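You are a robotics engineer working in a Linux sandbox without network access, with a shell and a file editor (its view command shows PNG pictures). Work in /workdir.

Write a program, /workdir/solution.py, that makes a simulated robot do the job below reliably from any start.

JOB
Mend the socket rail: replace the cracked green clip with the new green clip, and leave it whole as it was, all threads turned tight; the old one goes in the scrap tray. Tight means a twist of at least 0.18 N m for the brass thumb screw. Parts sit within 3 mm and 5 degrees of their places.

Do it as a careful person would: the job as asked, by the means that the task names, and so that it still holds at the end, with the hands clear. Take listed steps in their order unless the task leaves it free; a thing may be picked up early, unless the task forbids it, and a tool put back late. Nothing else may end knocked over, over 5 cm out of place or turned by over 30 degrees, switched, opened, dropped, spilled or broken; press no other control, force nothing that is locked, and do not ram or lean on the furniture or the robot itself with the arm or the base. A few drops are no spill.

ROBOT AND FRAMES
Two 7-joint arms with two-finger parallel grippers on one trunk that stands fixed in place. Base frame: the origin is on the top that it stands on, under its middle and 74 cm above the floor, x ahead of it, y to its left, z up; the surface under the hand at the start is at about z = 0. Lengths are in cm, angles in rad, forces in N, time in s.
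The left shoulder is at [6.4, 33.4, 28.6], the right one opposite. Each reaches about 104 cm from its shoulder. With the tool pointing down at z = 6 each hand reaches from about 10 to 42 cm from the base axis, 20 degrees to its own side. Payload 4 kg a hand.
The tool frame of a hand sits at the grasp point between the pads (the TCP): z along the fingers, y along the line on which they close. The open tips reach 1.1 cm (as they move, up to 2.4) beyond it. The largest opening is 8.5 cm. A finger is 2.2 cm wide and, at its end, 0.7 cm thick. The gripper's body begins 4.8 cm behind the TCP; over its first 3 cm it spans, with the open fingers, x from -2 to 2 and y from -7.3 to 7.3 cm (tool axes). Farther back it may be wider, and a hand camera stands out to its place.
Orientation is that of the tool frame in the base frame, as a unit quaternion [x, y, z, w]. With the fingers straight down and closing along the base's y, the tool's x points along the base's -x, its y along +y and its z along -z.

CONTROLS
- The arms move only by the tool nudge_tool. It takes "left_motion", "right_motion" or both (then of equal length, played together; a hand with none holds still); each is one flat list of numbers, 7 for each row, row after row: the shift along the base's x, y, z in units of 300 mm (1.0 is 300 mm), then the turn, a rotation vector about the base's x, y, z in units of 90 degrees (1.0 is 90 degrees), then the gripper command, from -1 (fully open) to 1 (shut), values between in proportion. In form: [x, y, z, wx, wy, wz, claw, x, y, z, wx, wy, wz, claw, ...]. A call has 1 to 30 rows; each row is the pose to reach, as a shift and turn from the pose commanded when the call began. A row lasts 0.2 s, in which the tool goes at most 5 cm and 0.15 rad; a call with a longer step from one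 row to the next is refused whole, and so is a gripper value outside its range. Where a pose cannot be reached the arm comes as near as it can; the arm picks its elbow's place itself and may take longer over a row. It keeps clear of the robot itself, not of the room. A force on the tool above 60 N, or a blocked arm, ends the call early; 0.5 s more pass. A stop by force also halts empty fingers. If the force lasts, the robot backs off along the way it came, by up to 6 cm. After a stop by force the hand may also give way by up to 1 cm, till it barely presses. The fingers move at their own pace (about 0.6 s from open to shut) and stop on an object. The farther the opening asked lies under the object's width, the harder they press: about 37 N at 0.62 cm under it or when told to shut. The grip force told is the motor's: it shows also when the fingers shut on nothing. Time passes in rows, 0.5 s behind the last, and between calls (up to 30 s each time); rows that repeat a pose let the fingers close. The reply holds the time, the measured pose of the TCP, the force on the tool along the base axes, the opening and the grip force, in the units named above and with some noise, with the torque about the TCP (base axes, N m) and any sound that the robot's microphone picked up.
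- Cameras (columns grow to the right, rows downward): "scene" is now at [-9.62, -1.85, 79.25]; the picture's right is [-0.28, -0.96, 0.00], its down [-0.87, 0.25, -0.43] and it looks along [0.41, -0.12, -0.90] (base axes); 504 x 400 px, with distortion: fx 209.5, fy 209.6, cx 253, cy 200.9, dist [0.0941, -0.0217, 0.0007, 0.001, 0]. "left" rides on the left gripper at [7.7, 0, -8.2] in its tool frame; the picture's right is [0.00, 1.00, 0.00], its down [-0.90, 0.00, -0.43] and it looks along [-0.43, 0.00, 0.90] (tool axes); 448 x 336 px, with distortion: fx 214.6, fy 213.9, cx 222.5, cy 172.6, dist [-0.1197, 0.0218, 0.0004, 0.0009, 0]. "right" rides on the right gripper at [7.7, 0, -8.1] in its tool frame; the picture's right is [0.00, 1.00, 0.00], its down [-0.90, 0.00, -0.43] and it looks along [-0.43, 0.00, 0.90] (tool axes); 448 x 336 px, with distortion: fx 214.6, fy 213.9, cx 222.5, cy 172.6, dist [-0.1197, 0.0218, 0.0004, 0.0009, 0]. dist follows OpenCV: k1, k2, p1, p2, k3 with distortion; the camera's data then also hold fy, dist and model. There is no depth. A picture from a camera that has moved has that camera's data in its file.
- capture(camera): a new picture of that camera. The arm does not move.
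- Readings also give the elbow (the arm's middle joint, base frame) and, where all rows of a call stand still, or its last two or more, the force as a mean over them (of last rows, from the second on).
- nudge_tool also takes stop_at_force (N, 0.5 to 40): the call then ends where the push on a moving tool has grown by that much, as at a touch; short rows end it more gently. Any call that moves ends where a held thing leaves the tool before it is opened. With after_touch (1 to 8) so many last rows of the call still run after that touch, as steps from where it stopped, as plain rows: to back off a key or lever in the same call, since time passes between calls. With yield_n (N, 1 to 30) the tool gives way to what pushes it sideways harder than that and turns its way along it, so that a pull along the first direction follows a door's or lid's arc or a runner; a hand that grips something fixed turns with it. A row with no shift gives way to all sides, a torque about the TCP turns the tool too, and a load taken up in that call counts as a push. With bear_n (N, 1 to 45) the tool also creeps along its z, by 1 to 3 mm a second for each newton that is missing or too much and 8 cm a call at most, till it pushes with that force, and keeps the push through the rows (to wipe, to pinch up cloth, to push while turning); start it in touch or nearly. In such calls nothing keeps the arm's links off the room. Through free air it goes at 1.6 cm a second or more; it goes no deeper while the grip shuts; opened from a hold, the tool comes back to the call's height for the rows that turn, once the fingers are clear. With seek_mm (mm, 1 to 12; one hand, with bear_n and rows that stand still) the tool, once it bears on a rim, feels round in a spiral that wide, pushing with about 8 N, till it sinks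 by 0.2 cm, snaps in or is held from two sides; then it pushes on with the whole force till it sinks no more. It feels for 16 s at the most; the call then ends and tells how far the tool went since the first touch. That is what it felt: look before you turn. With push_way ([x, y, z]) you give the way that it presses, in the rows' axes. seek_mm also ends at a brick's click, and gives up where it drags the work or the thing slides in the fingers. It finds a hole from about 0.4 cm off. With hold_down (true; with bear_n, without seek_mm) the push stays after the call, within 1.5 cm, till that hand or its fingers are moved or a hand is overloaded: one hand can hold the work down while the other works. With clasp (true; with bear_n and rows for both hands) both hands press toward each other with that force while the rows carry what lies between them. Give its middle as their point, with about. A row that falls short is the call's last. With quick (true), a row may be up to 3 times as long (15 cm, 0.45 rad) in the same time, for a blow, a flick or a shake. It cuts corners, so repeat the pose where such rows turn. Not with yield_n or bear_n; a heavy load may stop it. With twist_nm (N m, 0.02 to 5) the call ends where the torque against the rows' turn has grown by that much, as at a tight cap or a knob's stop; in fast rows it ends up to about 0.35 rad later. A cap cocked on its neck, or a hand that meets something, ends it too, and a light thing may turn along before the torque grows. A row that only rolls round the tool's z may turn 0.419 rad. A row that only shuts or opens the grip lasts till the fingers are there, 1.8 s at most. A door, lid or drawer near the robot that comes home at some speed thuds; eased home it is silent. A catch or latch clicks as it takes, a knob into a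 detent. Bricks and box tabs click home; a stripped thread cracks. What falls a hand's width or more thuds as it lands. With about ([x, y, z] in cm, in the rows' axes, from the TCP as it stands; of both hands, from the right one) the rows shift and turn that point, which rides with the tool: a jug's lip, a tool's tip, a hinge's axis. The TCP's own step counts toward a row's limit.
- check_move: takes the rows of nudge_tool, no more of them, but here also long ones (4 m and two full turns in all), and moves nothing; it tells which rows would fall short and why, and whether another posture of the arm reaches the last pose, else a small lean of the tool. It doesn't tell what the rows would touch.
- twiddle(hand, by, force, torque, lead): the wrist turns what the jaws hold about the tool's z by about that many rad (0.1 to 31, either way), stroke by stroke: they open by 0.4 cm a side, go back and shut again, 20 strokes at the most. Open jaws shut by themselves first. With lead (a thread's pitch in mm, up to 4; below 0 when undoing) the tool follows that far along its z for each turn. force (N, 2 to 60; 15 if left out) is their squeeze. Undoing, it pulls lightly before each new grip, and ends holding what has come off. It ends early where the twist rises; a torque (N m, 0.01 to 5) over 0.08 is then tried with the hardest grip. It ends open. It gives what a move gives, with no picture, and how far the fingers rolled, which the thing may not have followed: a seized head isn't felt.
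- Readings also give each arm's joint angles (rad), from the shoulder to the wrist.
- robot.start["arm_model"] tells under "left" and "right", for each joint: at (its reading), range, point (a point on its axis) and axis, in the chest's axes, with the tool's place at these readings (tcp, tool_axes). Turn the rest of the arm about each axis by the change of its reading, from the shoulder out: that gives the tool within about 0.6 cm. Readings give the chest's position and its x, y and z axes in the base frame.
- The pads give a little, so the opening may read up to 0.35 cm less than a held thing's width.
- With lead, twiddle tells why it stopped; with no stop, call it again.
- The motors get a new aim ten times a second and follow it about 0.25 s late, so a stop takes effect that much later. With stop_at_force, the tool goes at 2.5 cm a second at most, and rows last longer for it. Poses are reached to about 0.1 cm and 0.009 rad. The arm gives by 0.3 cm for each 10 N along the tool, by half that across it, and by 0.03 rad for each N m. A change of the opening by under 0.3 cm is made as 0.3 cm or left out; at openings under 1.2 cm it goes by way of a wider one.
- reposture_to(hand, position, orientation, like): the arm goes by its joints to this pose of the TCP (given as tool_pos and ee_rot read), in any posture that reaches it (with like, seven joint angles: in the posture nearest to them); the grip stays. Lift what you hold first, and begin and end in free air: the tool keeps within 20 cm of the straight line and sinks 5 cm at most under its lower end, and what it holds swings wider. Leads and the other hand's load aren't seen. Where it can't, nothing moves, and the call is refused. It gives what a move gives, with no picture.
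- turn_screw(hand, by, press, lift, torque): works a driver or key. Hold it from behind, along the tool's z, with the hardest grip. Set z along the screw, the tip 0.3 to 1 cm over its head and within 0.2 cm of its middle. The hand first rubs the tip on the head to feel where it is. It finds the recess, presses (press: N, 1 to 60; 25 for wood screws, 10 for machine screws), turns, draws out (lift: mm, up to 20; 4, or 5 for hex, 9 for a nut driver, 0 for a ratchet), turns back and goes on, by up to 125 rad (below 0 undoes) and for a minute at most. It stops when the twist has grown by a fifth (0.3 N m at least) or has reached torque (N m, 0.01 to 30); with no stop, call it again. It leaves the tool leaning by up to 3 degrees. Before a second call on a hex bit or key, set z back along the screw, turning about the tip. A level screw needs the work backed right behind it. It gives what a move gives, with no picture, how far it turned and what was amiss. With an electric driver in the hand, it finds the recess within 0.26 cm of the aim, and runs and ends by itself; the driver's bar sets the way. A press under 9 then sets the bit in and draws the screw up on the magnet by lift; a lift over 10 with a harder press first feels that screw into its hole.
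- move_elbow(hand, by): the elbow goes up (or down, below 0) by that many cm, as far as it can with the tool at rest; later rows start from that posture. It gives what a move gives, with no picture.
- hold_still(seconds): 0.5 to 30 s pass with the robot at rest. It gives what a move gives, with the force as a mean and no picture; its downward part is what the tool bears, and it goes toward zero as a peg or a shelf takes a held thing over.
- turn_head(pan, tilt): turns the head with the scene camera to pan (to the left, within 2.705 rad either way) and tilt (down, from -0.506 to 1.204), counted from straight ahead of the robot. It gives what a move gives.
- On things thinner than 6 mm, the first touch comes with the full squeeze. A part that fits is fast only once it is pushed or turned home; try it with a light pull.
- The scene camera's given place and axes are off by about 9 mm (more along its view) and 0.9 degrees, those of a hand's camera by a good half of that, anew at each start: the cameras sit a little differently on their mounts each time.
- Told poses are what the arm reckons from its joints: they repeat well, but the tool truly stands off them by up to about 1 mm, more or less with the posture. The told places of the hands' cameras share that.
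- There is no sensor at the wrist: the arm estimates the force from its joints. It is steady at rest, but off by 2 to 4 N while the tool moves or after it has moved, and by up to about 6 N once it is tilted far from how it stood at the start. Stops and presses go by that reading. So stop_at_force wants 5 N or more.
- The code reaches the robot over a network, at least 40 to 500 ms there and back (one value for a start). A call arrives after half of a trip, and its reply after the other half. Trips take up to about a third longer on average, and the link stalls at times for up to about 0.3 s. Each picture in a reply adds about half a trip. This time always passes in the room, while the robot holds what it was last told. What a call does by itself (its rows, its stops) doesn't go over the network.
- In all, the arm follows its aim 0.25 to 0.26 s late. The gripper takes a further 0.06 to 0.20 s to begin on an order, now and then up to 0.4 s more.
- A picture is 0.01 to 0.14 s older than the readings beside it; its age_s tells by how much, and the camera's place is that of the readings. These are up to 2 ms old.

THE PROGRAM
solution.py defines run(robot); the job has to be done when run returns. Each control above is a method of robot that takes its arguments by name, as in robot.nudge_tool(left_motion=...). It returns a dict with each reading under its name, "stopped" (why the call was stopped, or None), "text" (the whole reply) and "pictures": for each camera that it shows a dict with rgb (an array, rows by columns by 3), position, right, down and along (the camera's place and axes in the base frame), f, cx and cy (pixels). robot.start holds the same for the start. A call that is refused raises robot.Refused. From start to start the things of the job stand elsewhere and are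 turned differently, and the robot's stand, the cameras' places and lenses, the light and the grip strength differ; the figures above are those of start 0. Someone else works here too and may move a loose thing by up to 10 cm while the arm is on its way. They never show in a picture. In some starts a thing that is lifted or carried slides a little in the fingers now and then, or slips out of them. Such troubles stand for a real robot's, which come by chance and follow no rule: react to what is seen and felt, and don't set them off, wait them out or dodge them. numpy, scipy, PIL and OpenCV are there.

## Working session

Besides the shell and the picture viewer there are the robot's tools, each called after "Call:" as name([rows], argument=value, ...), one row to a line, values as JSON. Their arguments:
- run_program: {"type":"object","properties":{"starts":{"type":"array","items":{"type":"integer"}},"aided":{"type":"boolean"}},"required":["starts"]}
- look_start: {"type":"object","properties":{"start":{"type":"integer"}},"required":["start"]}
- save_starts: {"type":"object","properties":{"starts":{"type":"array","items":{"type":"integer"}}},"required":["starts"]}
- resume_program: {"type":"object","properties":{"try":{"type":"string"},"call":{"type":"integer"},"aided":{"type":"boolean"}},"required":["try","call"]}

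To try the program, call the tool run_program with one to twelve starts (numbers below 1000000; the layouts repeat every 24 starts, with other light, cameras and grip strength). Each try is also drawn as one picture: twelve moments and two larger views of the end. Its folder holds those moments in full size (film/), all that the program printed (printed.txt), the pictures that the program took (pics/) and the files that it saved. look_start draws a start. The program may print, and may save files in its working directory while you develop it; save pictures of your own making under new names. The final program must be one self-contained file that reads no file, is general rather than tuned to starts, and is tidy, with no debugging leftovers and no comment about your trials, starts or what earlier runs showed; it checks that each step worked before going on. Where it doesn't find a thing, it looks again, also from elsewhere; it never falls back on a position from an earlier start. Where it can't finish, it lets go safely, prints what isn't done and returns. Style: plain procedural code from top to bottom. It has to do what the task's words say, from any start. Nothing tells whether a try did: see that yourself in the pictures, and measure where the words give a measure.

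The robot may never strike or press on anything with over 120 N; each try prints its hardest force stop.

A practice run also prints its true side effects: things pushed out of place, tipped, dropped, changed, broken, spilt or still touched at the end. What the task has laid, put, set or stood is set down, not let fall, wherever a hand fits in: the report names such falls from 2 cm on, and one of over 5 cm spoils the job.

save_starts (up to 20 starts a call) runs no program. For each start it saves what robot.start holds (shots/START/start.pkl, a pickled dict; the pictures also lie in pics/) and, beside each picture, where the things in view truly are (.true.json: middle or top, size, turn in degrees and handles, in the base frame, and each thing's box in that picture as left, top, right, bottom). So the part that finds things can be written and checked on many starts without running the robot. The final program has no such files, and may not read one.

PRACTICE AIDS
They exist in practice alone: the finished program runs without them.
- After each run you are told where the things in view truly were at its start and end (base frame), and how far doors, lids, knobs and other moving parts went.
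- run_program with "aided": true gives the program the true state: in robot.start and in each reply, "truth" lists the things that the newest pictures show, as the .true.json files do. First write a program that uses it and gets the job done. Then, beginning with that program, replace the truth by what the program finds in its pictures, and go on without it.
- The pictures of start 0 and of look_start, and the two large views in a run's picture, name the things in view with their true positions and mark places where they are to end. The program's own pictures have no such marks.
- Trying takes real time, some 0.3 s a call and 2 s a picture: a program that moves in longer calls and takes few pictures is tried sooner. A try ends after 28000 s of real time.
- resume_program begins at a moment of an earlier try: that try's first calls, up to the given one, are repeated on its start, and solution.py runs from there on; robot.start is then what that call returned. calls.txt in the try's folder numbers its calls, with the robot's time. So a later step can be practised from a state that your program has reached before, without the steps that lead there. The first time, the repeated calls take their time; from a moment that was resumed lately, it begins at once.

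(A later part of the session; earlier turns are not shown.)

View /workdir/pics/b.png

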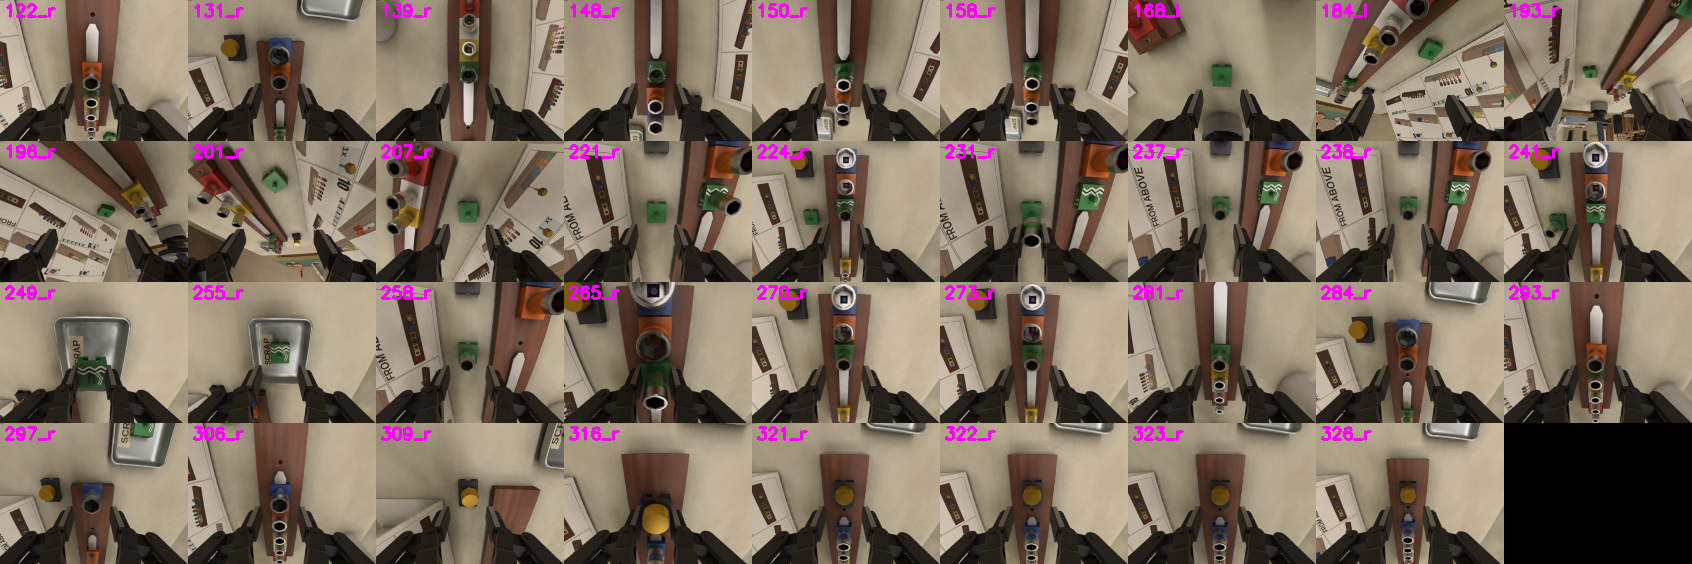

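View /workdir/pics/a.png

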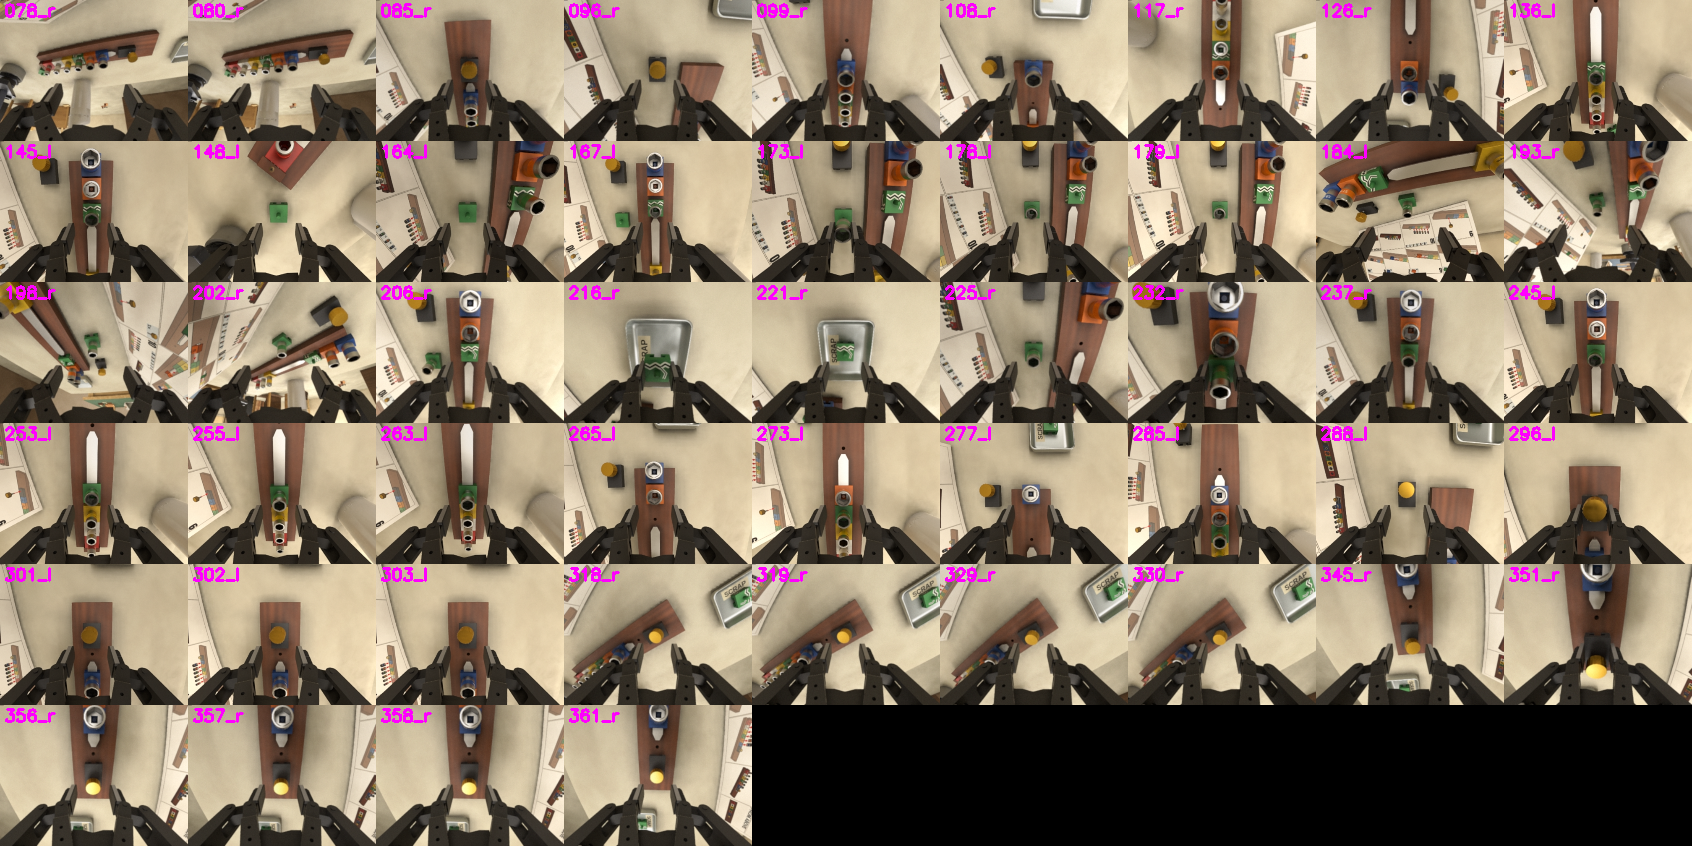

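Call:
run_program(starts=[632,633,634,635,636,637,638,639,640,641,642,643], aided=false)

```text
start 632: the program ran to its end; ended at 946 s after 260 calls; force stops 0; side effects: none; picture: runs/067_start632/film.png
truly, at the start (base frame, cm): socket rail board middle [30.0, 39.8, 1.9], turned -90.0 degrees; red clip middle [30.2, 55.9, 3.6], turned -90.0 degrees; red-banded socket middle [30.2, 55.9, 5.6], turned -90.0 degrees; white clip middle [30.1, 52.1, 3.6], turned -90.0 degrees; white-banded socket middle [30.1, 52.1, 5.6], turned -90.0 degrees; yellow clip middle [30.1, 48.3, 3.6], turned -90.0 degrees; yellow-banded socket middle [30.1, 48.3, 5.6], turned -90.0 degrees; green clip middle [5.9, 43.8, 1.4], turned -110.0 degrees; green-banded socket middle [30.1, 44.4, 5.6], turned -90.0 degrees; orange clip middle [30.0, 40.6, 3.6], turned -90.0 degrees; orange-banded socket middle [30.0, 40.6, 5.6], turned -90.0 degrees; blue clip middle [30.0, 36.8, 3.6], turned -90.0 degrees; blue-banded socket middle [30.0, 36.8, 5.6], turned -90.0 degrees; end stop middle [30.0, 32.4, 3.0], turned -90.0 degrees; brass thumb screw middle [29.9, 31.3, 3.8], turned -90.0 degrees; cracked green clip middle [30.1, 44.4, 3.6], turned -90.0 degrees
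truly, at the end (base frame, cm): socket rail board middle [29.9, 39.7, 1.9], turned -91.0 degrees; red clip middle [30.1, 55.8, 3.6], turned -91.0 degrees; red-banded socket middle [30.1, 55.7, 5.6], turned -91.0 degrees; white clip middle [30.0, 52.0, 3.6], turned -91.0 degrees; white-banded socket middle [30.0, 51.9, 5.6], turned -91.0 degrees; yellow clip middle [30.0, 48.2, 3.6], turned -91.0 degrees; yellow-banded socket middle [30.0, 48.2, 5.6], turned -91.0 degrees; green clip middle [29.9, 44.4, 3.6], turned -91.0 degrees; green-banded socket middle [29.9, 44.4, 5.6], turned -91.0 degrees; orange clip middle [29.9, 40.6, 3.6], turned -91.0 degrees; orange-banded socket middle [29.8, 40.6, 5.6], turned -91.0 degrees; blue clip middle [29.8, 36.8, 3.6], turned -91.0 degrees; blue-banded socket middle [29.8, 36.7, 5.6], turned -90.0 degrees; end stop middle [29.7, 32.2, 3.0], turned -93.0 degrees; brass thumb screw middle [29.8, 31.2, 3.8], turned -41.0 degrees; cracked green clip middle [15.2, -13.0, 1.8], turned 31.0 degrees
The socket rail is mended.

start 633: the program ran to its end; ended at 818 s after 256 calls; force stops 0; side effects: none; picture: runs/067_start633/film.png
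truly, at the start (base frame, cm): socket rail board middle [43.7, 34.0, 1.9], turned -129.0 degrees; red clip middle [53.9, 46.5, 3.6], turned -129.0 degrees; red-banded socket middle [53.9, 46.5, 5.6], turned -129.0 degrees; white clip middle [51.5, 43.5, 3.6], turned -129.0 degrees; white-banded socket middle [51.5, 43.5, 5.6], turned -129.0 degrees; yellow clip middle [49.1, 40.6, 3.6], turned -129.0 degrees; yellow-banded socket middle [49.1, 40.6, 5.6], turned -129.0 degrees; green clip middle [35.7, 48.2, 1.4], turned -137.0 degrees; green-banded socket middle [46.7, 37.6, 5.6], turned -129.0 degrees; orange clip middle [44.3, 34.7, 3.6], turned -129.0 degrees; orange-banded socket middle [44.3, 34.7, 5.6], turned -129.0 degrees; blue clip middle [41.8, 31.7, 3.6], turned -129.0 degrees; blue-banded socket middle [41.8, 31.7, 5.6], turned -129.0 degrees; end stop middle [39.0, 28.3, 3.0], turned -129.0 degrees; brass thumb screw middle [38.3, 27.4, 3.8], turned -129.0 degrees; cracked green clip middle [46.7, 37.6, 3.6], turned -129.0 degrees
truly, at the end (base frame, cm): socket rail board middle [43.6, 33.9, 1.9], turned -129.0 degrees; red clip middle [53.8, 46.4, 3.6], turned -129.0 degrees; red-banded socket middle [53.8, 46.4, 5.6], turned -129.0 degrees; white clip middle [51.3, 43.4, 3.6], turned -129.0 degrees; white-banded socket middle [51.3, 43.4, 5.6], turned -129.0 degrees; yellow clip middle [48.9, 40.5, 3.6], turned -129.0 degrees; yellow-banded socket middle [48.9, 40.5, 5.6], turned -129.0 degrees; green clip middle [46.5, 37.6, 3.6], turned -129.0 degrees; green-banded socket middle [46.5, 37.6, 5.6], turned -131.0 degrees; orange clip middle [44.1, 34.6, 3.6], turned -129.0 degrees; orange-banded socket middle [44.1, 34.6, 5.6], turned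 -129.0 degrees; blue clip middle [41.6, 31.7, 3.6], turned -129.0 degrees; blue-banded socket middle [41.6, 31.7, 5.6], turned -129.0 degrees; end stop middle [38.8, 28.1, 3.0], turned -130.0 degrees; brass thumb screw middle [38.2, 27.3, 3.8], turned -45.0 degrees; cracked green clip middle [16.9, 16.2, 1.8], turned -45.0 degrees
The socket rail is mended.

start 634: the program ran to its end; ended at 913 s after 313 calls; force stops 0; side effects: none; picture: runs/067_start634/film.png
truly, at the start (base frame, cm): socket rail board middle [30.8, -28.1, 1.9], turned -29.0 degrees; red clip middle [16.7, -20.3, 3.6], turned -29.0 degrees; red-banded socket middle [16.7, -20.3, 5.6], turned -29.0 degrees; white clip middle [20.1, -22.1, 3.6], turned -29.0 degrees; white-banded socket middle [20.1, -22.1, 5.6], turned -29.0 degrees; yellow clip middle [23.4, -24.0, 3.6], turned -29.0 degrees; yellow-banded socket middle [23.4, -24.0, 5.6], turned -29.0 degrees; green clip middle [1.9, -19.6, 1.4], turned -38.0 degrees; green-banded socket middle [26.7, -25.8, 5.6], turned -29.0 degrees; orange clip middle [30.1, -27.6, 3.6], turned -29.0 degrees; orange-banded socket middle [30.1, -27.6, 5.6], turned -29.0 degrees; blue clip middle [33.4, -29.5, 3.6], turned -29.0 degrees; blue-banded socket middle [33.4, -29.5, 5.6], turned -29.0 degrees; end stop middle [37.3, -31.6, 3.0], turned -29.0 degrees; brass thumb screw middle [38.3, -32.2, 3.8], turned -29.0 degrees; cracked green clip middle [26.7, -25.8, 3.6], turned -29.0 degrees
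truly, at the end (base frame, cm): socket rail board middle [30.7, -28.0, 1.9], turned -29.0 degrees; red clip middle [16.6, -20.4, 3.6], turned -29.0 degrees; red-banded socket middle [16.6, -20.4, 5.6], turned -29.0 degrees; white clip middle [20.0, -22.2, 3.6], turned -29.0 degrees; white-banded socket middle [20.0, -22.2, 5.6], turned -29.0 degrees; yellow clip middle [23.3, -24.0, 3.6], turned -29.0 degrees; yellow-banded socket middle [23.3, -24.0, 5.6], turned -29.0 degrees; green clip middle [26.6, -25.9, 3.6], turned -29.0 degrees; green-banded socket middle [26.6, -25.9, 5.6], turned -30.0 degrees; orange clip middle [30.0, -27.7, 3.6], turned -28.0 degrees; orange-banded socket middle [30.0, -27.8, 5.6], turned -29.0 degrees; blue clip middle [33.4, -29.5, 3.6], turned -28.0 degrees; blue-banded socket middle [33.4, -29.5, 5.6], turned -29.0 degrees; end stop middle [37.2, -31.6, 3.0], turned -29.0 degrees; brass thumb screw middle [38.2, -32.1, 3.8], turned 83.0 degrees; cracked green clip middle [48.1, -54.9, 1.8], turned 15.0 degrees
The socket rail is mended.

start 635: the program ran to its end; ended at 781 s after 263 calls; force stops 0; side effects: none; picture: runs/067_start635/film.png
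truly, at the start (base frame, cm): socket rail board middle [28.9, -18.9, 1.9], turned -65.0 degrees; red clip middle [22.2, -4.3, 3.6], turned -65.0 degrees; red-banded socket middle [22.2, -4.3, 5.6], turned -65.0 degrees; white clip middle [23.8, -7.7, 3.6], turned -65.0 degrees; white-banded socket middle [23.8, -7.7, 5.6], turned -65.0 degrees; yellow clip middle [25.4, -11.2, 3.6], turned -65.0 degrees; yellow-banded socket middle [25.4, -11.2, 5.6], turned -65.0 degrees; green clip middle [-8.0, -17.2, 1.4], turned -72.0 degrees; green-banded socket middle [27.0, -14.7, 5.6], turned -65.0 degrees; orange clip middle [28.6, -18.1, 3.6], turned -65.0 degrees; orange-banded socket middle [28.6, -18.1, 5.6], turned -65.0 degrees; blue clip middle [30.2, -21.6, 3.6], turned -65.0 degrees; blue-banded socket middle [30.2, -21.6, 5.6], turned -65.0 degrees; end stop middle [32.0, -25.6, 3.0], turned -65.0 degrees; brass thumb screw middle [32.5, -26.6, 3.8], turned -65.0 degrees; cracked green clip middle [27.0, -14.7, 3.6], turned -65.0 degrees
truly, at the end (base frame, cm): socket rail board middle [28.7, -19.0, 1.9], turned -65.0 degrees; red clip middle [21.8, -4.5, 3.6], turned -65.0 degrees; red-banded socket middle [21.9, -4.5, 5.6], turned -65.0 degrees; white clip middle [23.4, -7.9, 3.6], turned -65.0 degrees; white-banded socket middle [23.5, -7.9, 5.6], turned -66.0 degrees; yellow clip middle [25.1, -11.4, 3.6], turned -65.0 degrees; yellow-banded socket middle [25.0, -11.4, 5.6], turned -65.0 degrees; green clip middle [26.7, -14.8, 3.6], turned -65.0 degrees; green-banded socket middle [26.6, -14.8, 5.6], turned -65.0 degrees; orange clip middle [28.4, -18.3, 3.6], turned -65.0 degrees; orange-banded socket middle [28.3, -18.3, 5.6], turned -66.0 degrees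; blue clip middle [30.0, -21.8, 3.6], turned -65.0 degrees; blue-banded socket middle [30.0, -21.9, 5.6], turned -65.0 degrees; end stop middle [31.9, -25.8, 3.0], turned -65.0 degrees; brass thumb screw middle [32.3, -26.7, 3.8], turned 56.0 degrees; cracked green clip middle [41.6, -47.8, 1.8], turned -45.0 degrees
The socket rail is mended.

start 636: the program ran to its end; ended at 941 s after 291 calls; force stops 0; side effects: none; picture: runs/067_start636/film.png
truly, at the start (base frame, cm): socket rail board middle [27.7, -26.8, 1.9], turned -76.0 degrees; red clip middle [23.8, -11.2, 3.6], turned -76.0 degrees; red-banded socket middle [23.8, -11.2, 5.6], turned -76.0 degrees; white clip middle [24.7, -14.8, 3.6], turned -76.0 degrees; white-banded socket middle [24.7, -14.8, 5.6], turned -76.0 degrees; yellow clip middle [25.6, -18.5, 3.6], turned -76.0 degrees; yellow-banded socket middle [25.6, -18.5, 5.6], turned -76.0 degrees; green clip middle [6.4, -9.0, 1.4], turned -67.0 degrees; green-banded socket middle [26.6, -22.2, 5.6], turned -76.0 degrees; orange clip middle [27.5, -25.9, 3.6], turned -76.0 degrees; orange-banded socket middle [27.5, -25.9, 5.6], turned -76.0 degrees; blue clip middle [28.5, -29.6, 3.6], turned -76.0 degrees; blue-banded socket middle [28.5, -29.6, 5.6], turned -76.0 degrees; end stop middle [29.6, -33.9, 3.0], turned -76.0 degrees; brass thumb screw middle [29.8, -35.0, 3.8], turned -76.0 degrees; cracked green clip middle [26.6, -22.2, 3.6], turned -76.0 degrees
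truly, at the end (base frame, cm): socket rail board middle [27.4, -26.8, 1.9], turned -77.0 degrees; red clip middle [23.7, -11.2, 3.6], turned -77.0 degrees; red-banded socket middle [23.7, -11.2, 5.6], turned -77.0 degrees; white clip middle [24.6, -14.9, 3.6], turned -77.0 degrees; white-banded socket middle [24.6, -14.9, 5.6], turned -77.0 degrees; yellow clip middle [25.5, -18.6, 3.6], turned -77.0 degrees; yellow-banded socket middle [25.5, -18.6, 5.6], turned -77.0 degrees; green clip middle [26.4, -22.3, 3.6], turned -77.0 degrees; green-banded socket middle [26.3, -22.3, 5.6], turned -75.0 degrees; orange clip middle [27.2, -26.0, 3.6], turned -77.0 degrees; orange-banded socket middle [27.2, -26.0, 5.6], turned -77.0 degrees; blue clip middle [28.1, -29.7, 3.6], turned -77.0 degrees; blue-banded socket middle [28.0, -29.7, 5.6], turned -77.0 degrees; end stop middle [29.1, -34.1, 3.0], turned -78.0 degrees; brass thumb screw middle [29.4, -35.1, 3.8], turned 66.0 degrees; cracked green clip middle [48.7, -55.0, 1.8], turned -45.0 degrees
The socket rail is mended.

start 637: the program ran to its end; ended at 767 s after 250 calls; force stops 0; side effects: none; picture: runs/067_start637/film.png
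truly, at the start (base frame, cm): socket rail board middle [35.3, 30.0, 1.9], turned -120.0 degrees; red clip middle [43.3, 44.1, 3.6], turned -120.0 degrees; red-banded socket middle [43.3, 44.1, 5.6], turned -120.0 degrees; white clip middle [41.4, 40.7, 3.6], turned -120.0 degrees; white-banded socket middle [41.4, 40.7, 5.6], turned -120.0 degrees; yellow clip middle [39.5, 37.4, 3.6], turned -120.0 degrees; yellow-banded socket middle [39.5, 37.4, 5.6], turned -120.0 degrees; green clip middle [22.6, 43.7, 1.4], turned -90.0 degrees; green-banded socket middle [37.6, 34.1, 5.6], turned -120.0 degrees; orange clip middle [35.8, 30.8, 3.6], turned -120.0 degrees; orange-banded socket middle [35.8, 30.8, 5.6], turned -120.0 degrees; blue clip middle [33.9, 27.5, 3.6], turned -120.0 degrees; blue-banded socket middle [33.9, 27.5, 5.6], turned -120.0 degrees; end stop middle [31.7, 23.6, 3.0], turned -120.0 degrees; brass thumb screw middle [31.2, 22.7, 3.8], turned -120.0 degrees; cracked green clip middle [37.6, 34.1, 3.6], turned -120.0 degrees
truly, at the end (base frame, cm): socket rail board middle [35.3, 30.1, 1.9], turned -120.0 degrees; red clip middle [43.3, 44.0, 3.6], turned -120.0 degrees; red-banded socket middle [43.3, 44.0, 5.6], turned -119.0 degrees; white clip middle [41.4, 40.7, 3.6], turned -119.0 degrees; white-banded socket middle [41.4, 40.7, 5.6], turned -119.0 degrees; yellow clip middle [39.5, 37.4, 3.6], turned -119.0 degrees; yellow-banded socket middle [39.5, 37.4, 5.6], turned -119.0 degrees; green clip middle [37.6, 34.1, 3.6], turned -120.0 degrees; green-banded socket middle [37.6, 34.1, 5.6], turned -119.0 degrees; orange clip middle [35.7, 30.8, 3.6], turned -120.0 degrees; orange-banded socket middle [35.7, 30.8, 5.6], turned -119.0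 degrees; blue clip middle [33.8, 27.5, 3.6], turned -120.0 degrees; blue-banded socket middle [33.9, 27.5, 5.6], turned -118.0 degrees; end stop middle [31.6, 23.6, 3.0], turned -119.0 degrees; brass thumb screw middle [31.0, 22.7, 3.8], turned 33.0 degrees; cracked green clip middle [14.3, 10.0, 1.8], turned -73.0 degrees
The socket rail is mended.

start 638: the program ran to its end; ended at 866 s after 285 calls; force stops 0; side effects: none; picture: runs/067_start638/film.png
truly, at the start (base frame, cm): socket rail board middle [26.2, 20.0, 1.9], turned -115.0 degrees; red clip middle [32.9, 34.6, 3.6], turned -115.0 degrees; red-banded socket middle [32.9, 34.6, 5.6], turned -115.0 degrees; white clip middle [31.3, 31.1, 3.6], turned -115.0 degrees; white-banded socket middle [31.3, 31.1, 5.6], turned -115.0 degrees; yellow clip middle [29.7, 27.7, 3.6], turned -115.0 degrees; yellow-banded socket middle [29.7, 27.7, 5.6], turned -115.0 degrees; green clip middle [21.2, 53.5, 1.4], turned -68.0 degrees; green-banded socket middle [28.1, 24.2, 5.6], turned -115.0 degrees; orange clip middle [26.5, 20.8, 3.6], turned -115.0 degrees; orange-banded socket middle [26.5, 20.8, 5.6], turned -115.0 degrees; blue clip middle [24.9, 17.3, 3.6], turned -115.0 degrees; blue-banded socket middle [24.9, 17.3, 5.6], turned -115.0 degrees; end stop middle [23.1, 13.3, 3.0], turned -115.0 degrees; brass thumb screw middle [22.6, 12.3, 3.8], turned -115.0 degrees; cracked green clip middle [28.1, 24.2, 3.6], turned -115.0 degrees
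truly, at the end (base frame, cm): socket rail board middle [26.3, 19.9, 1.9], turned -115.0 degrees; red clip middle [33.0, 34.5, 3.6], turned -115.0 degrees; red-banded socket middle [33.1, 34.5, 5.6], turned -115.0 degrees; white clip middle [31.5, 31.1, 3.6], turned -115.0 degrees; white-banded socket middle [31.5, 31.1, 5.6], turned -115.0 degrees; yellow clip middle [29.9, 27.6, 3.6], turned -115.0 degrees; yellow-banded socket middle [29.9, 27.6, 5.6], turned -115.0 degrees; green clip middle [28.3, 24.1, 3.6], turned -115.0 degrees; green-banded socket middle [28.4, 24.1, 5.6], turned -115.0 degrees; orange clip middle [26.7, 20.7, 3.6], turned -115.0 degrees; orange-banded socket middle [26.8, 20.7, 5.6], turned -115.0 degrees; blue clip middle [25.1, 17.2, 3.6], turned -115.0 degrees; blue-banded socket middle [25.2, 17.2, 5.6], turned -115.0 degrees; end stop middle [23.1, 13.1, 3.0], turned -117.0 degrees; brass thumb screw middle [22.8, 12.2, 3.8], turned 32.0 degrees; cracked green clip middle [15.1, -12.7, 1.8], turned -30.0 degrees
The socket rail is mended.

start 639: the program ran to its end; ended at 786 s after 268 calls; force stops 0; side effects: none; picture: runs/067_start639/film.png
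truly, at the start (base frame, cm): socket rail board middle [23.3, 12.4, 1.9], turned -98.0 degrees; red clip middle [25.5, 28.4, 3.6], turned -98.0 degrees; red-banded socket middle [25.5, 28.4, 5.6], turned -98.0 degrees; white clip middle [25.0, 24.6, 3.6], turned -98.0 degrees; white-banded socket middle [25.0, 24.6, 5.6], turned -98.0 degrees; yellow clip middle [24.5, 20.8, 3.6], turned -98.0 degrees; yellow-banded socket middle [24.5, 20.8, 5.6], turned -98.0 degrees; green clip middle [8.5, 10.0, 1.4], turned -85.0 degrees; green-banded socket middle [23.9, 17.1, 5.6], turned -98.0 degrees; orange clip middle [23.4, 13.3, 3.6], turned -98.0 degrees; orange-banded socket middle [23.4, 13.3, 5.6], turned -98.0 degrees; blue clip middle [22.9, 9.5, 3.6], turned -98.0 degrees; blue-banded socket middle [22.9, 9.5, 5.6], turned -98.0 degrees; end stop middle [22.2, 5.1, 3.0], turned -98.0 degrees; brass thumb screw middle [22.1, 4.0, 3.8], turned -98.0 degrees; cracked green clip middle [23.9, 17.1, 3.6], turned -98.0 degrees
truly, at the end (base frame, cm): socket rail board middle [23.3, 12.4, 1.9], turned -98.0 degrees; red clip middle [25.6, 28.3, 3.6], turned -98.0 degrees; red-banded socket middle [25.6, 28.3, 5.6], turned -98.0 degrees; white clip middle [25.0, 24.5, 3.6], turned -98.0 degrees; white-banded socket middle [25.0, 24.5, 5.6], turned -98.0 degrees; yellow clip middle [24.5, 20.8, 3.6], turned -98.0 degrees; yellow-banded socket middle [24.5, 20.8, 5.6], turned -98.0 degrees; green clip middle [24.0, 17.0, 3.6], turned -98.0 degrees; green-banded socket middle [24.0, 17.0, 5.6], turned -98.0 degrees; orange clip middle [23.5, 13.2, 3.6], turned -98.0 degrees; orange-banded socket middle [23.5, 13.2, 5.6], turned -98.0 degrees; blue clip middle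 [23.0, 9.4, 3.6], turned -98.0 degrees; blue-banded socket middle [22.9, 9.4, 5.6], turned -98.0 degrees; end stop middle [22.3, 5.0, 3.0], turned -97.0 degrees; brass thumb screw middle [22.2, 4.0, 3.8], turned 21.0 degrees; cracked green clip middle [16.0, -16.6, 1.8], turned -14.0 degrees
The socket rail is mended.

start 640: the program ran to its end; ended at 852 s after 264 calls; force stops 0; side effects: none; picture: runs/067_start640/film.png
truly, at the start (base frame, cm): socket rail board middle [42.0, 34.4, 1.9], turned -133.0 degrees; red clip middle [52.9, 46.2, 3.6], turned -133.0 degrees; red-banded socket middle [52.9, 46.2, 5.6], turned -133.0 degrees; white clip middle [50.3, 43.4, 3.6], turned -133.0 degrees; white-banded socket middle [50.3, 43.4, 5.6], turned -133.0 degrees; yellow clip middle [47.7, 40.6, 3.6], turned -133.0 degrees; yellow-banded socket middle [47.7, 40.6, 5.6], turned -133.0 degrees; green clip middle [33.6, 51.3, 1.4], turned -142.0 degrees; green-banded socket middle [45.1, 37.8, 5.6], turned -133.0 degrees; orange clip middle [42.5, 35.0, 3.6], turned -133.0 degrees; orange-banded socket middle [42.5, 35.0, 5.6], turned -133.0 degrees; blue clip middle [40.0, 32.2, 3.6], turned -133.0 degrees; blue-banded socket middle [40.0, 32.2, 5.6], turned -133.0 degrees; end stop middle [36.9, 28.9, 3.0], turned -133.0 degrees; brass thumb screw middle [36.2, 28.1, 3.8], turned -133.0 degrees; cracked green clip middle [45.1, 37.8, 3.6], turned -133.0 degrees
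truly, at the end (base frame, cm): socket rail board middle [41.9, 34.4, 1.9], turned -133.0 degrees; red clip middle [52.9, 46.2, 3.6], turned -133.0 degrees; red-banded socket middle [52.8, 46.2, 5.6], turned -133.0 degrees; white clip middle [50.3, 43.4, 3.6], turned -133.0 degrees; white-banded socket middle [50.3, 43.4, 5.6], turned -133.0 degrees; yellow clip middle [47.7, 40.6, 3.6], turned -133.0 degrees; yellow-banded socket middle [47.7, 40.6, 5.6], turned -133.0 degrees; green clip middle [45.0, 37.8, 3.6], turned -133.0 degrees; green-banded socket middle [44.9, 37.9, 5.6], turned -133.0 degrees; orange clip middle [42.4, 35.0, 3.6], turned -133.0 degrees; orange-banded socket middle [42.4, 35.0, 5.6], turned -133.0 degrees; blue clip middle [39.8, 32.2, 3.6], turned -133.0 degrees; blue-banded socket middle [39.7, 32.3, 5.6], turned -133.0 degrees; end stop middle [36.8, 28.9, 3.0], turned -133.0 degrees; brass thumb screw middle [36.1, 28.2, 3.8], turned 14.0 degrees; cracked green clip middle [17.7, 18.9, 1.8], turned -143.0 degrees
The socket rail is mended.

start 641: the program ran to its end; ended at 854 s after 293 calls; force stops 0; side effects: none; picture: runs/067_start641/film.png
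truly, at the start (base frame, cm): socket rail board middle [27.6, -26.2, 1.9], turned -14.0 degrees; red clip middle [11.9, -22.4, 3.6], turned -14.0 degrees; red-banded socket middle [11.9, -22.4, 5.6], turned -14.0 degrees; white clip middle [15.6, -23.3, 3.6], turned -14.0 degrees; white-banded socket middle [15.6, -23.3, 5.6], turned -14.0 degrees; yellow clip middle [19.3, -24.2, 3.6], turned -14.0 degrees; yellow-banded socket middle [19.3, -24.2, 5.6], turned -14.0 degrees; green clip middle [-1.3, -11.5, 1.4], turned -32.0 degrees; green-banded socket middle [23.0, -25.1, 5.6], turned -14.0 degrees; orange clip middle [26.7, -26.0, 3.6], turned -14.0 degrees; orange-banded socket middle [26.7, -26.0, 5.6], turned -14.0 degrees; blue clip middle [30.4, -26.9, 3.6], turned -14.0 degrees; blue-banded socket middle [30.4, -26.9, 5.6], turned -14.0 degrees; end stop middle [34.8, -28.0, 3.0], turned -14.0 degrees; brass thumb screw middle [35.8, -28.2, 3.8], turned -14.0 degrees; cracked green clip middle [23.0, -25.1, 3.6], turned -14.0 degrees
truly, at the end (base frame, cm): socket rail board middle [27.5, -26.1, 1.9], turned -14.0 degrees; red clip middle [11.9, -22.3, 3.6], turned -14.0 degrees; red-banded socket middle [11.9, -22.3, 5.6], turned -14.0 degrees; white clip middle [15.6, -23.2, 3.6], turned -14.0 degrees; white-banded socket middle [15.6, -23.2, 5.6], turned -14.0 degrees; yellow clip middle [19.3, -24.1, 3.6], turned -14.0 degrees; yellow-banded socket middle [19.3, -24.1, 5.6], turned -14.0 degrees; green clip middle [23.0, -25.0, 3.6], turned -14.0 degrees; green-banded socket middle [23.1, -24.9, 5.6], turned -14.0 degrees; orange clip middle [26.7, -25.9, 3.6], turned -14.0 degrees; orange-banded socket middle [26.7, -25.8, 5.6], turned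 -15.0 degrees; blue clip middle [30.4, -26.8, 3.6], turned -14.0 degrees; blue-banded socket middle [30.4, -26.8, 5.6], turned -13.0 degrees; end stop middle [34.7, -27.8, 3.0], turned -13.0 degrees; brass thumb screw middle [35.7, -28.1, 3.8], turned 110.0 degrees; cracked green clip middle [48.7, -54.9, 1.8], turned -45.0 degrees
The socket rail is mended.

start 642: the program ran to its end; ended at 981 s after 306 calls; force stops 0; side effects: none; picture: runs/067_start642/film.png
truly, at the start (base frame, cm): socket rail board middle [25.6, 24.8, 1.9], turned -119.0 degrees; red clip middle [33.3, 38.9, 3.6], turned -119.0 degrees; red-banded socket middle [33.3, 38.9, 5.6], turned -119.0 degrees; white clip middle [31.5, 35.6, 3.6], turned -119.0 degrees; white-banded socket middle [31.5, 35.6, 5.6], turned -119.0 degrees; yellow clip middle [29.6, 32.3, 3.6], turned -119.0 degrees; yellow-banded socket middle [29.6, 32.3, 5.6], turned -119.0 degrees; green clip middle [21.9, 50.8, 1.4], turned -64.0 degrees; green-banded socket middle [27.8, 28.9, 5.6], turned -119.0 degrees; orange clip middle [26.0, 25.6, 3.6], turned -119.0 degrees; orange-banded socket middle [26.0, 25.6, 5.6], turned -119.0 degrees; blue clip middle [24.1, 22.3, 3.6], turned -119.0 degrees; blue-banded socket middle [24.1, 22.3, 5.6], turned -119.0 degrees; end stop middle [22.0, 18.4, 3.0], turned -119.0 degrees; brass thumb screw middle [21.5, 17.4, 3.8], turned -119.0 degrees; cracked green clip middle [27.8, 28.9, 3.6], turned -119.0 degrees
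truly, at the end (base frame, cm): socket rail board middle [25.4, 24.9, 1.9], turned -119.0 degrees; red clip middle [33.3, 38.9, 3.6], turned -119.0 degrees; red-banded socket middle [33.3, 38.9, 5.6], turned -119.0 degrees; white clip middle [31.4, 35.6, 3.6], turned -119.0 degrees; white-banded socket middle [31.4, 35.6, 5.6], turned -119.0 degrees; yellow clip middle [29.6, 32.3, 3.6], turned -119.0 degrees; yellow-banded socket middle [29.6, 32.3, 5.6], turned -119.0 degrees; green clip middle [27.7, 29.0, 3.6], turned -119.0 degrees; green-banded socket middle [27.7, 29.0, 5.6], turned -119.0 degrees; orange clip middle [25.8, 25.7, 3.6], turned -119.0 degrees; orange-banded socket middle [25.8, 25.7, 5.6], turned -119.0 degrees; blue clip middle [24.0, 22.3, 3.6], turned -119.0 degrees; blue-banded socket middle [24.0, 22.3, 5.6], turned -119.0 degrees; end stop middle [21.8, 18.4, 3.0], turned -118.0 degrees; brass thumb screw middle [21.3, 17.5, 3.8], turned -22.0 degrees; cracked green clip middle [15.0, -13.2, 1.8], turned 30.0 degrees
The socket rail is mended.

start 643: the program ran to its end; ended at 935 s after 358 calls; force stops 0; side effects: none; picture: runs/067_start643/film.png
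truly, at the start (base frame, cm): socket rail board middle [22.5, -32.8, 1.9], turned -41.0 degrees; red clip middle [10.4, -22.3, 3.6], turned -41.0 degrees; red-banded socket middle [10.4, -22.3, 5.6], turned -41.0 degrees; white clip middle [13.3, -24.8, 3.6], turned -41.0 degrees; white-banded socket middle [13.3, -24.8, 5.6], turned -41.0 degrees; yellow clip middle [16.1, -27.3, 3.6], turned -41.0 degrees; yellow-banded socket middle [16.1, -27.3, 5.6], turned -41.0 degrees; green clip middle [-3.5, -14.6, 1.4], turned -69.0 degrees; green-banded socket middle [19.0, -29.8, 5.6], turned -41.0 degrees; orange clip middle [21.9, -32.3, 3.6], turned -41.0 degrees; orange-banded socket middle [21.9, -32.3, 5.6], turned -41.0 degrees; blue clip middle [24.8, -34.8, 3.6], turned -41.0 degrees; blue-banded socket middle [24.8, -34.8, 5.6], turned -41.0 degrees; end stop middle [28.1, -37.7, 3.0], turned -41.0 degrees; brass thumb screw middle [28.9, -38.4, 3.8], turned -41.0 degrees; cracked green clip middle [19.0, -29.8, 3.6], turned -41.0 degrees
truly, at the end (base frame, cm): socket rail board middle [22.5, -32.5, 1.9], turned -41.0 degrees; red clip middle [10.4, -21.9, 3.6], turned -41.0 degrees; red-banded socket middle [10.4, -22.0, 5.6], turned -41.0 degrees; white clip middle [13.2, -24.5, 3.6], turned -41.0 degrees; white-banded socket middle [13.2, -24.5, 5.6], turned -41.0 degrees; yellow clip middle [16.1, -27.0, 3.6], turned -41.0 degrees; yellow-banded socket middle [16.1, -27.0, 5.6], turned -41.0 degrees; green clip middle [19.0, -29.4, 3.6], turned -41.0 degrees; green-banded socket middle [19.0, -29.4, 5.6], turned -41.0 degrees; orange clip middle [21.9, -31.9, 3.6], turned -41.0 degrees; orange-banded socket middle [21.8, -31.9, 5.6], turned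 -41.0 degrees; blue clip middle [24.7, -34.4, 3.6], turned -41.0 degrees; blue-banded socket middle [24.7, -34.4, 5.6], turned -41.0 degrees; end stop middle [28.1, -37.5, 3.0], turned -41.0 degrees; brass thumb screw middle [28.9, -38.1, 3.8], turned 95.0 degrees; cracked green clip middle [48.6, -55.2, 1.8], turned -45.0 degrees
The socket rail is mended.
```

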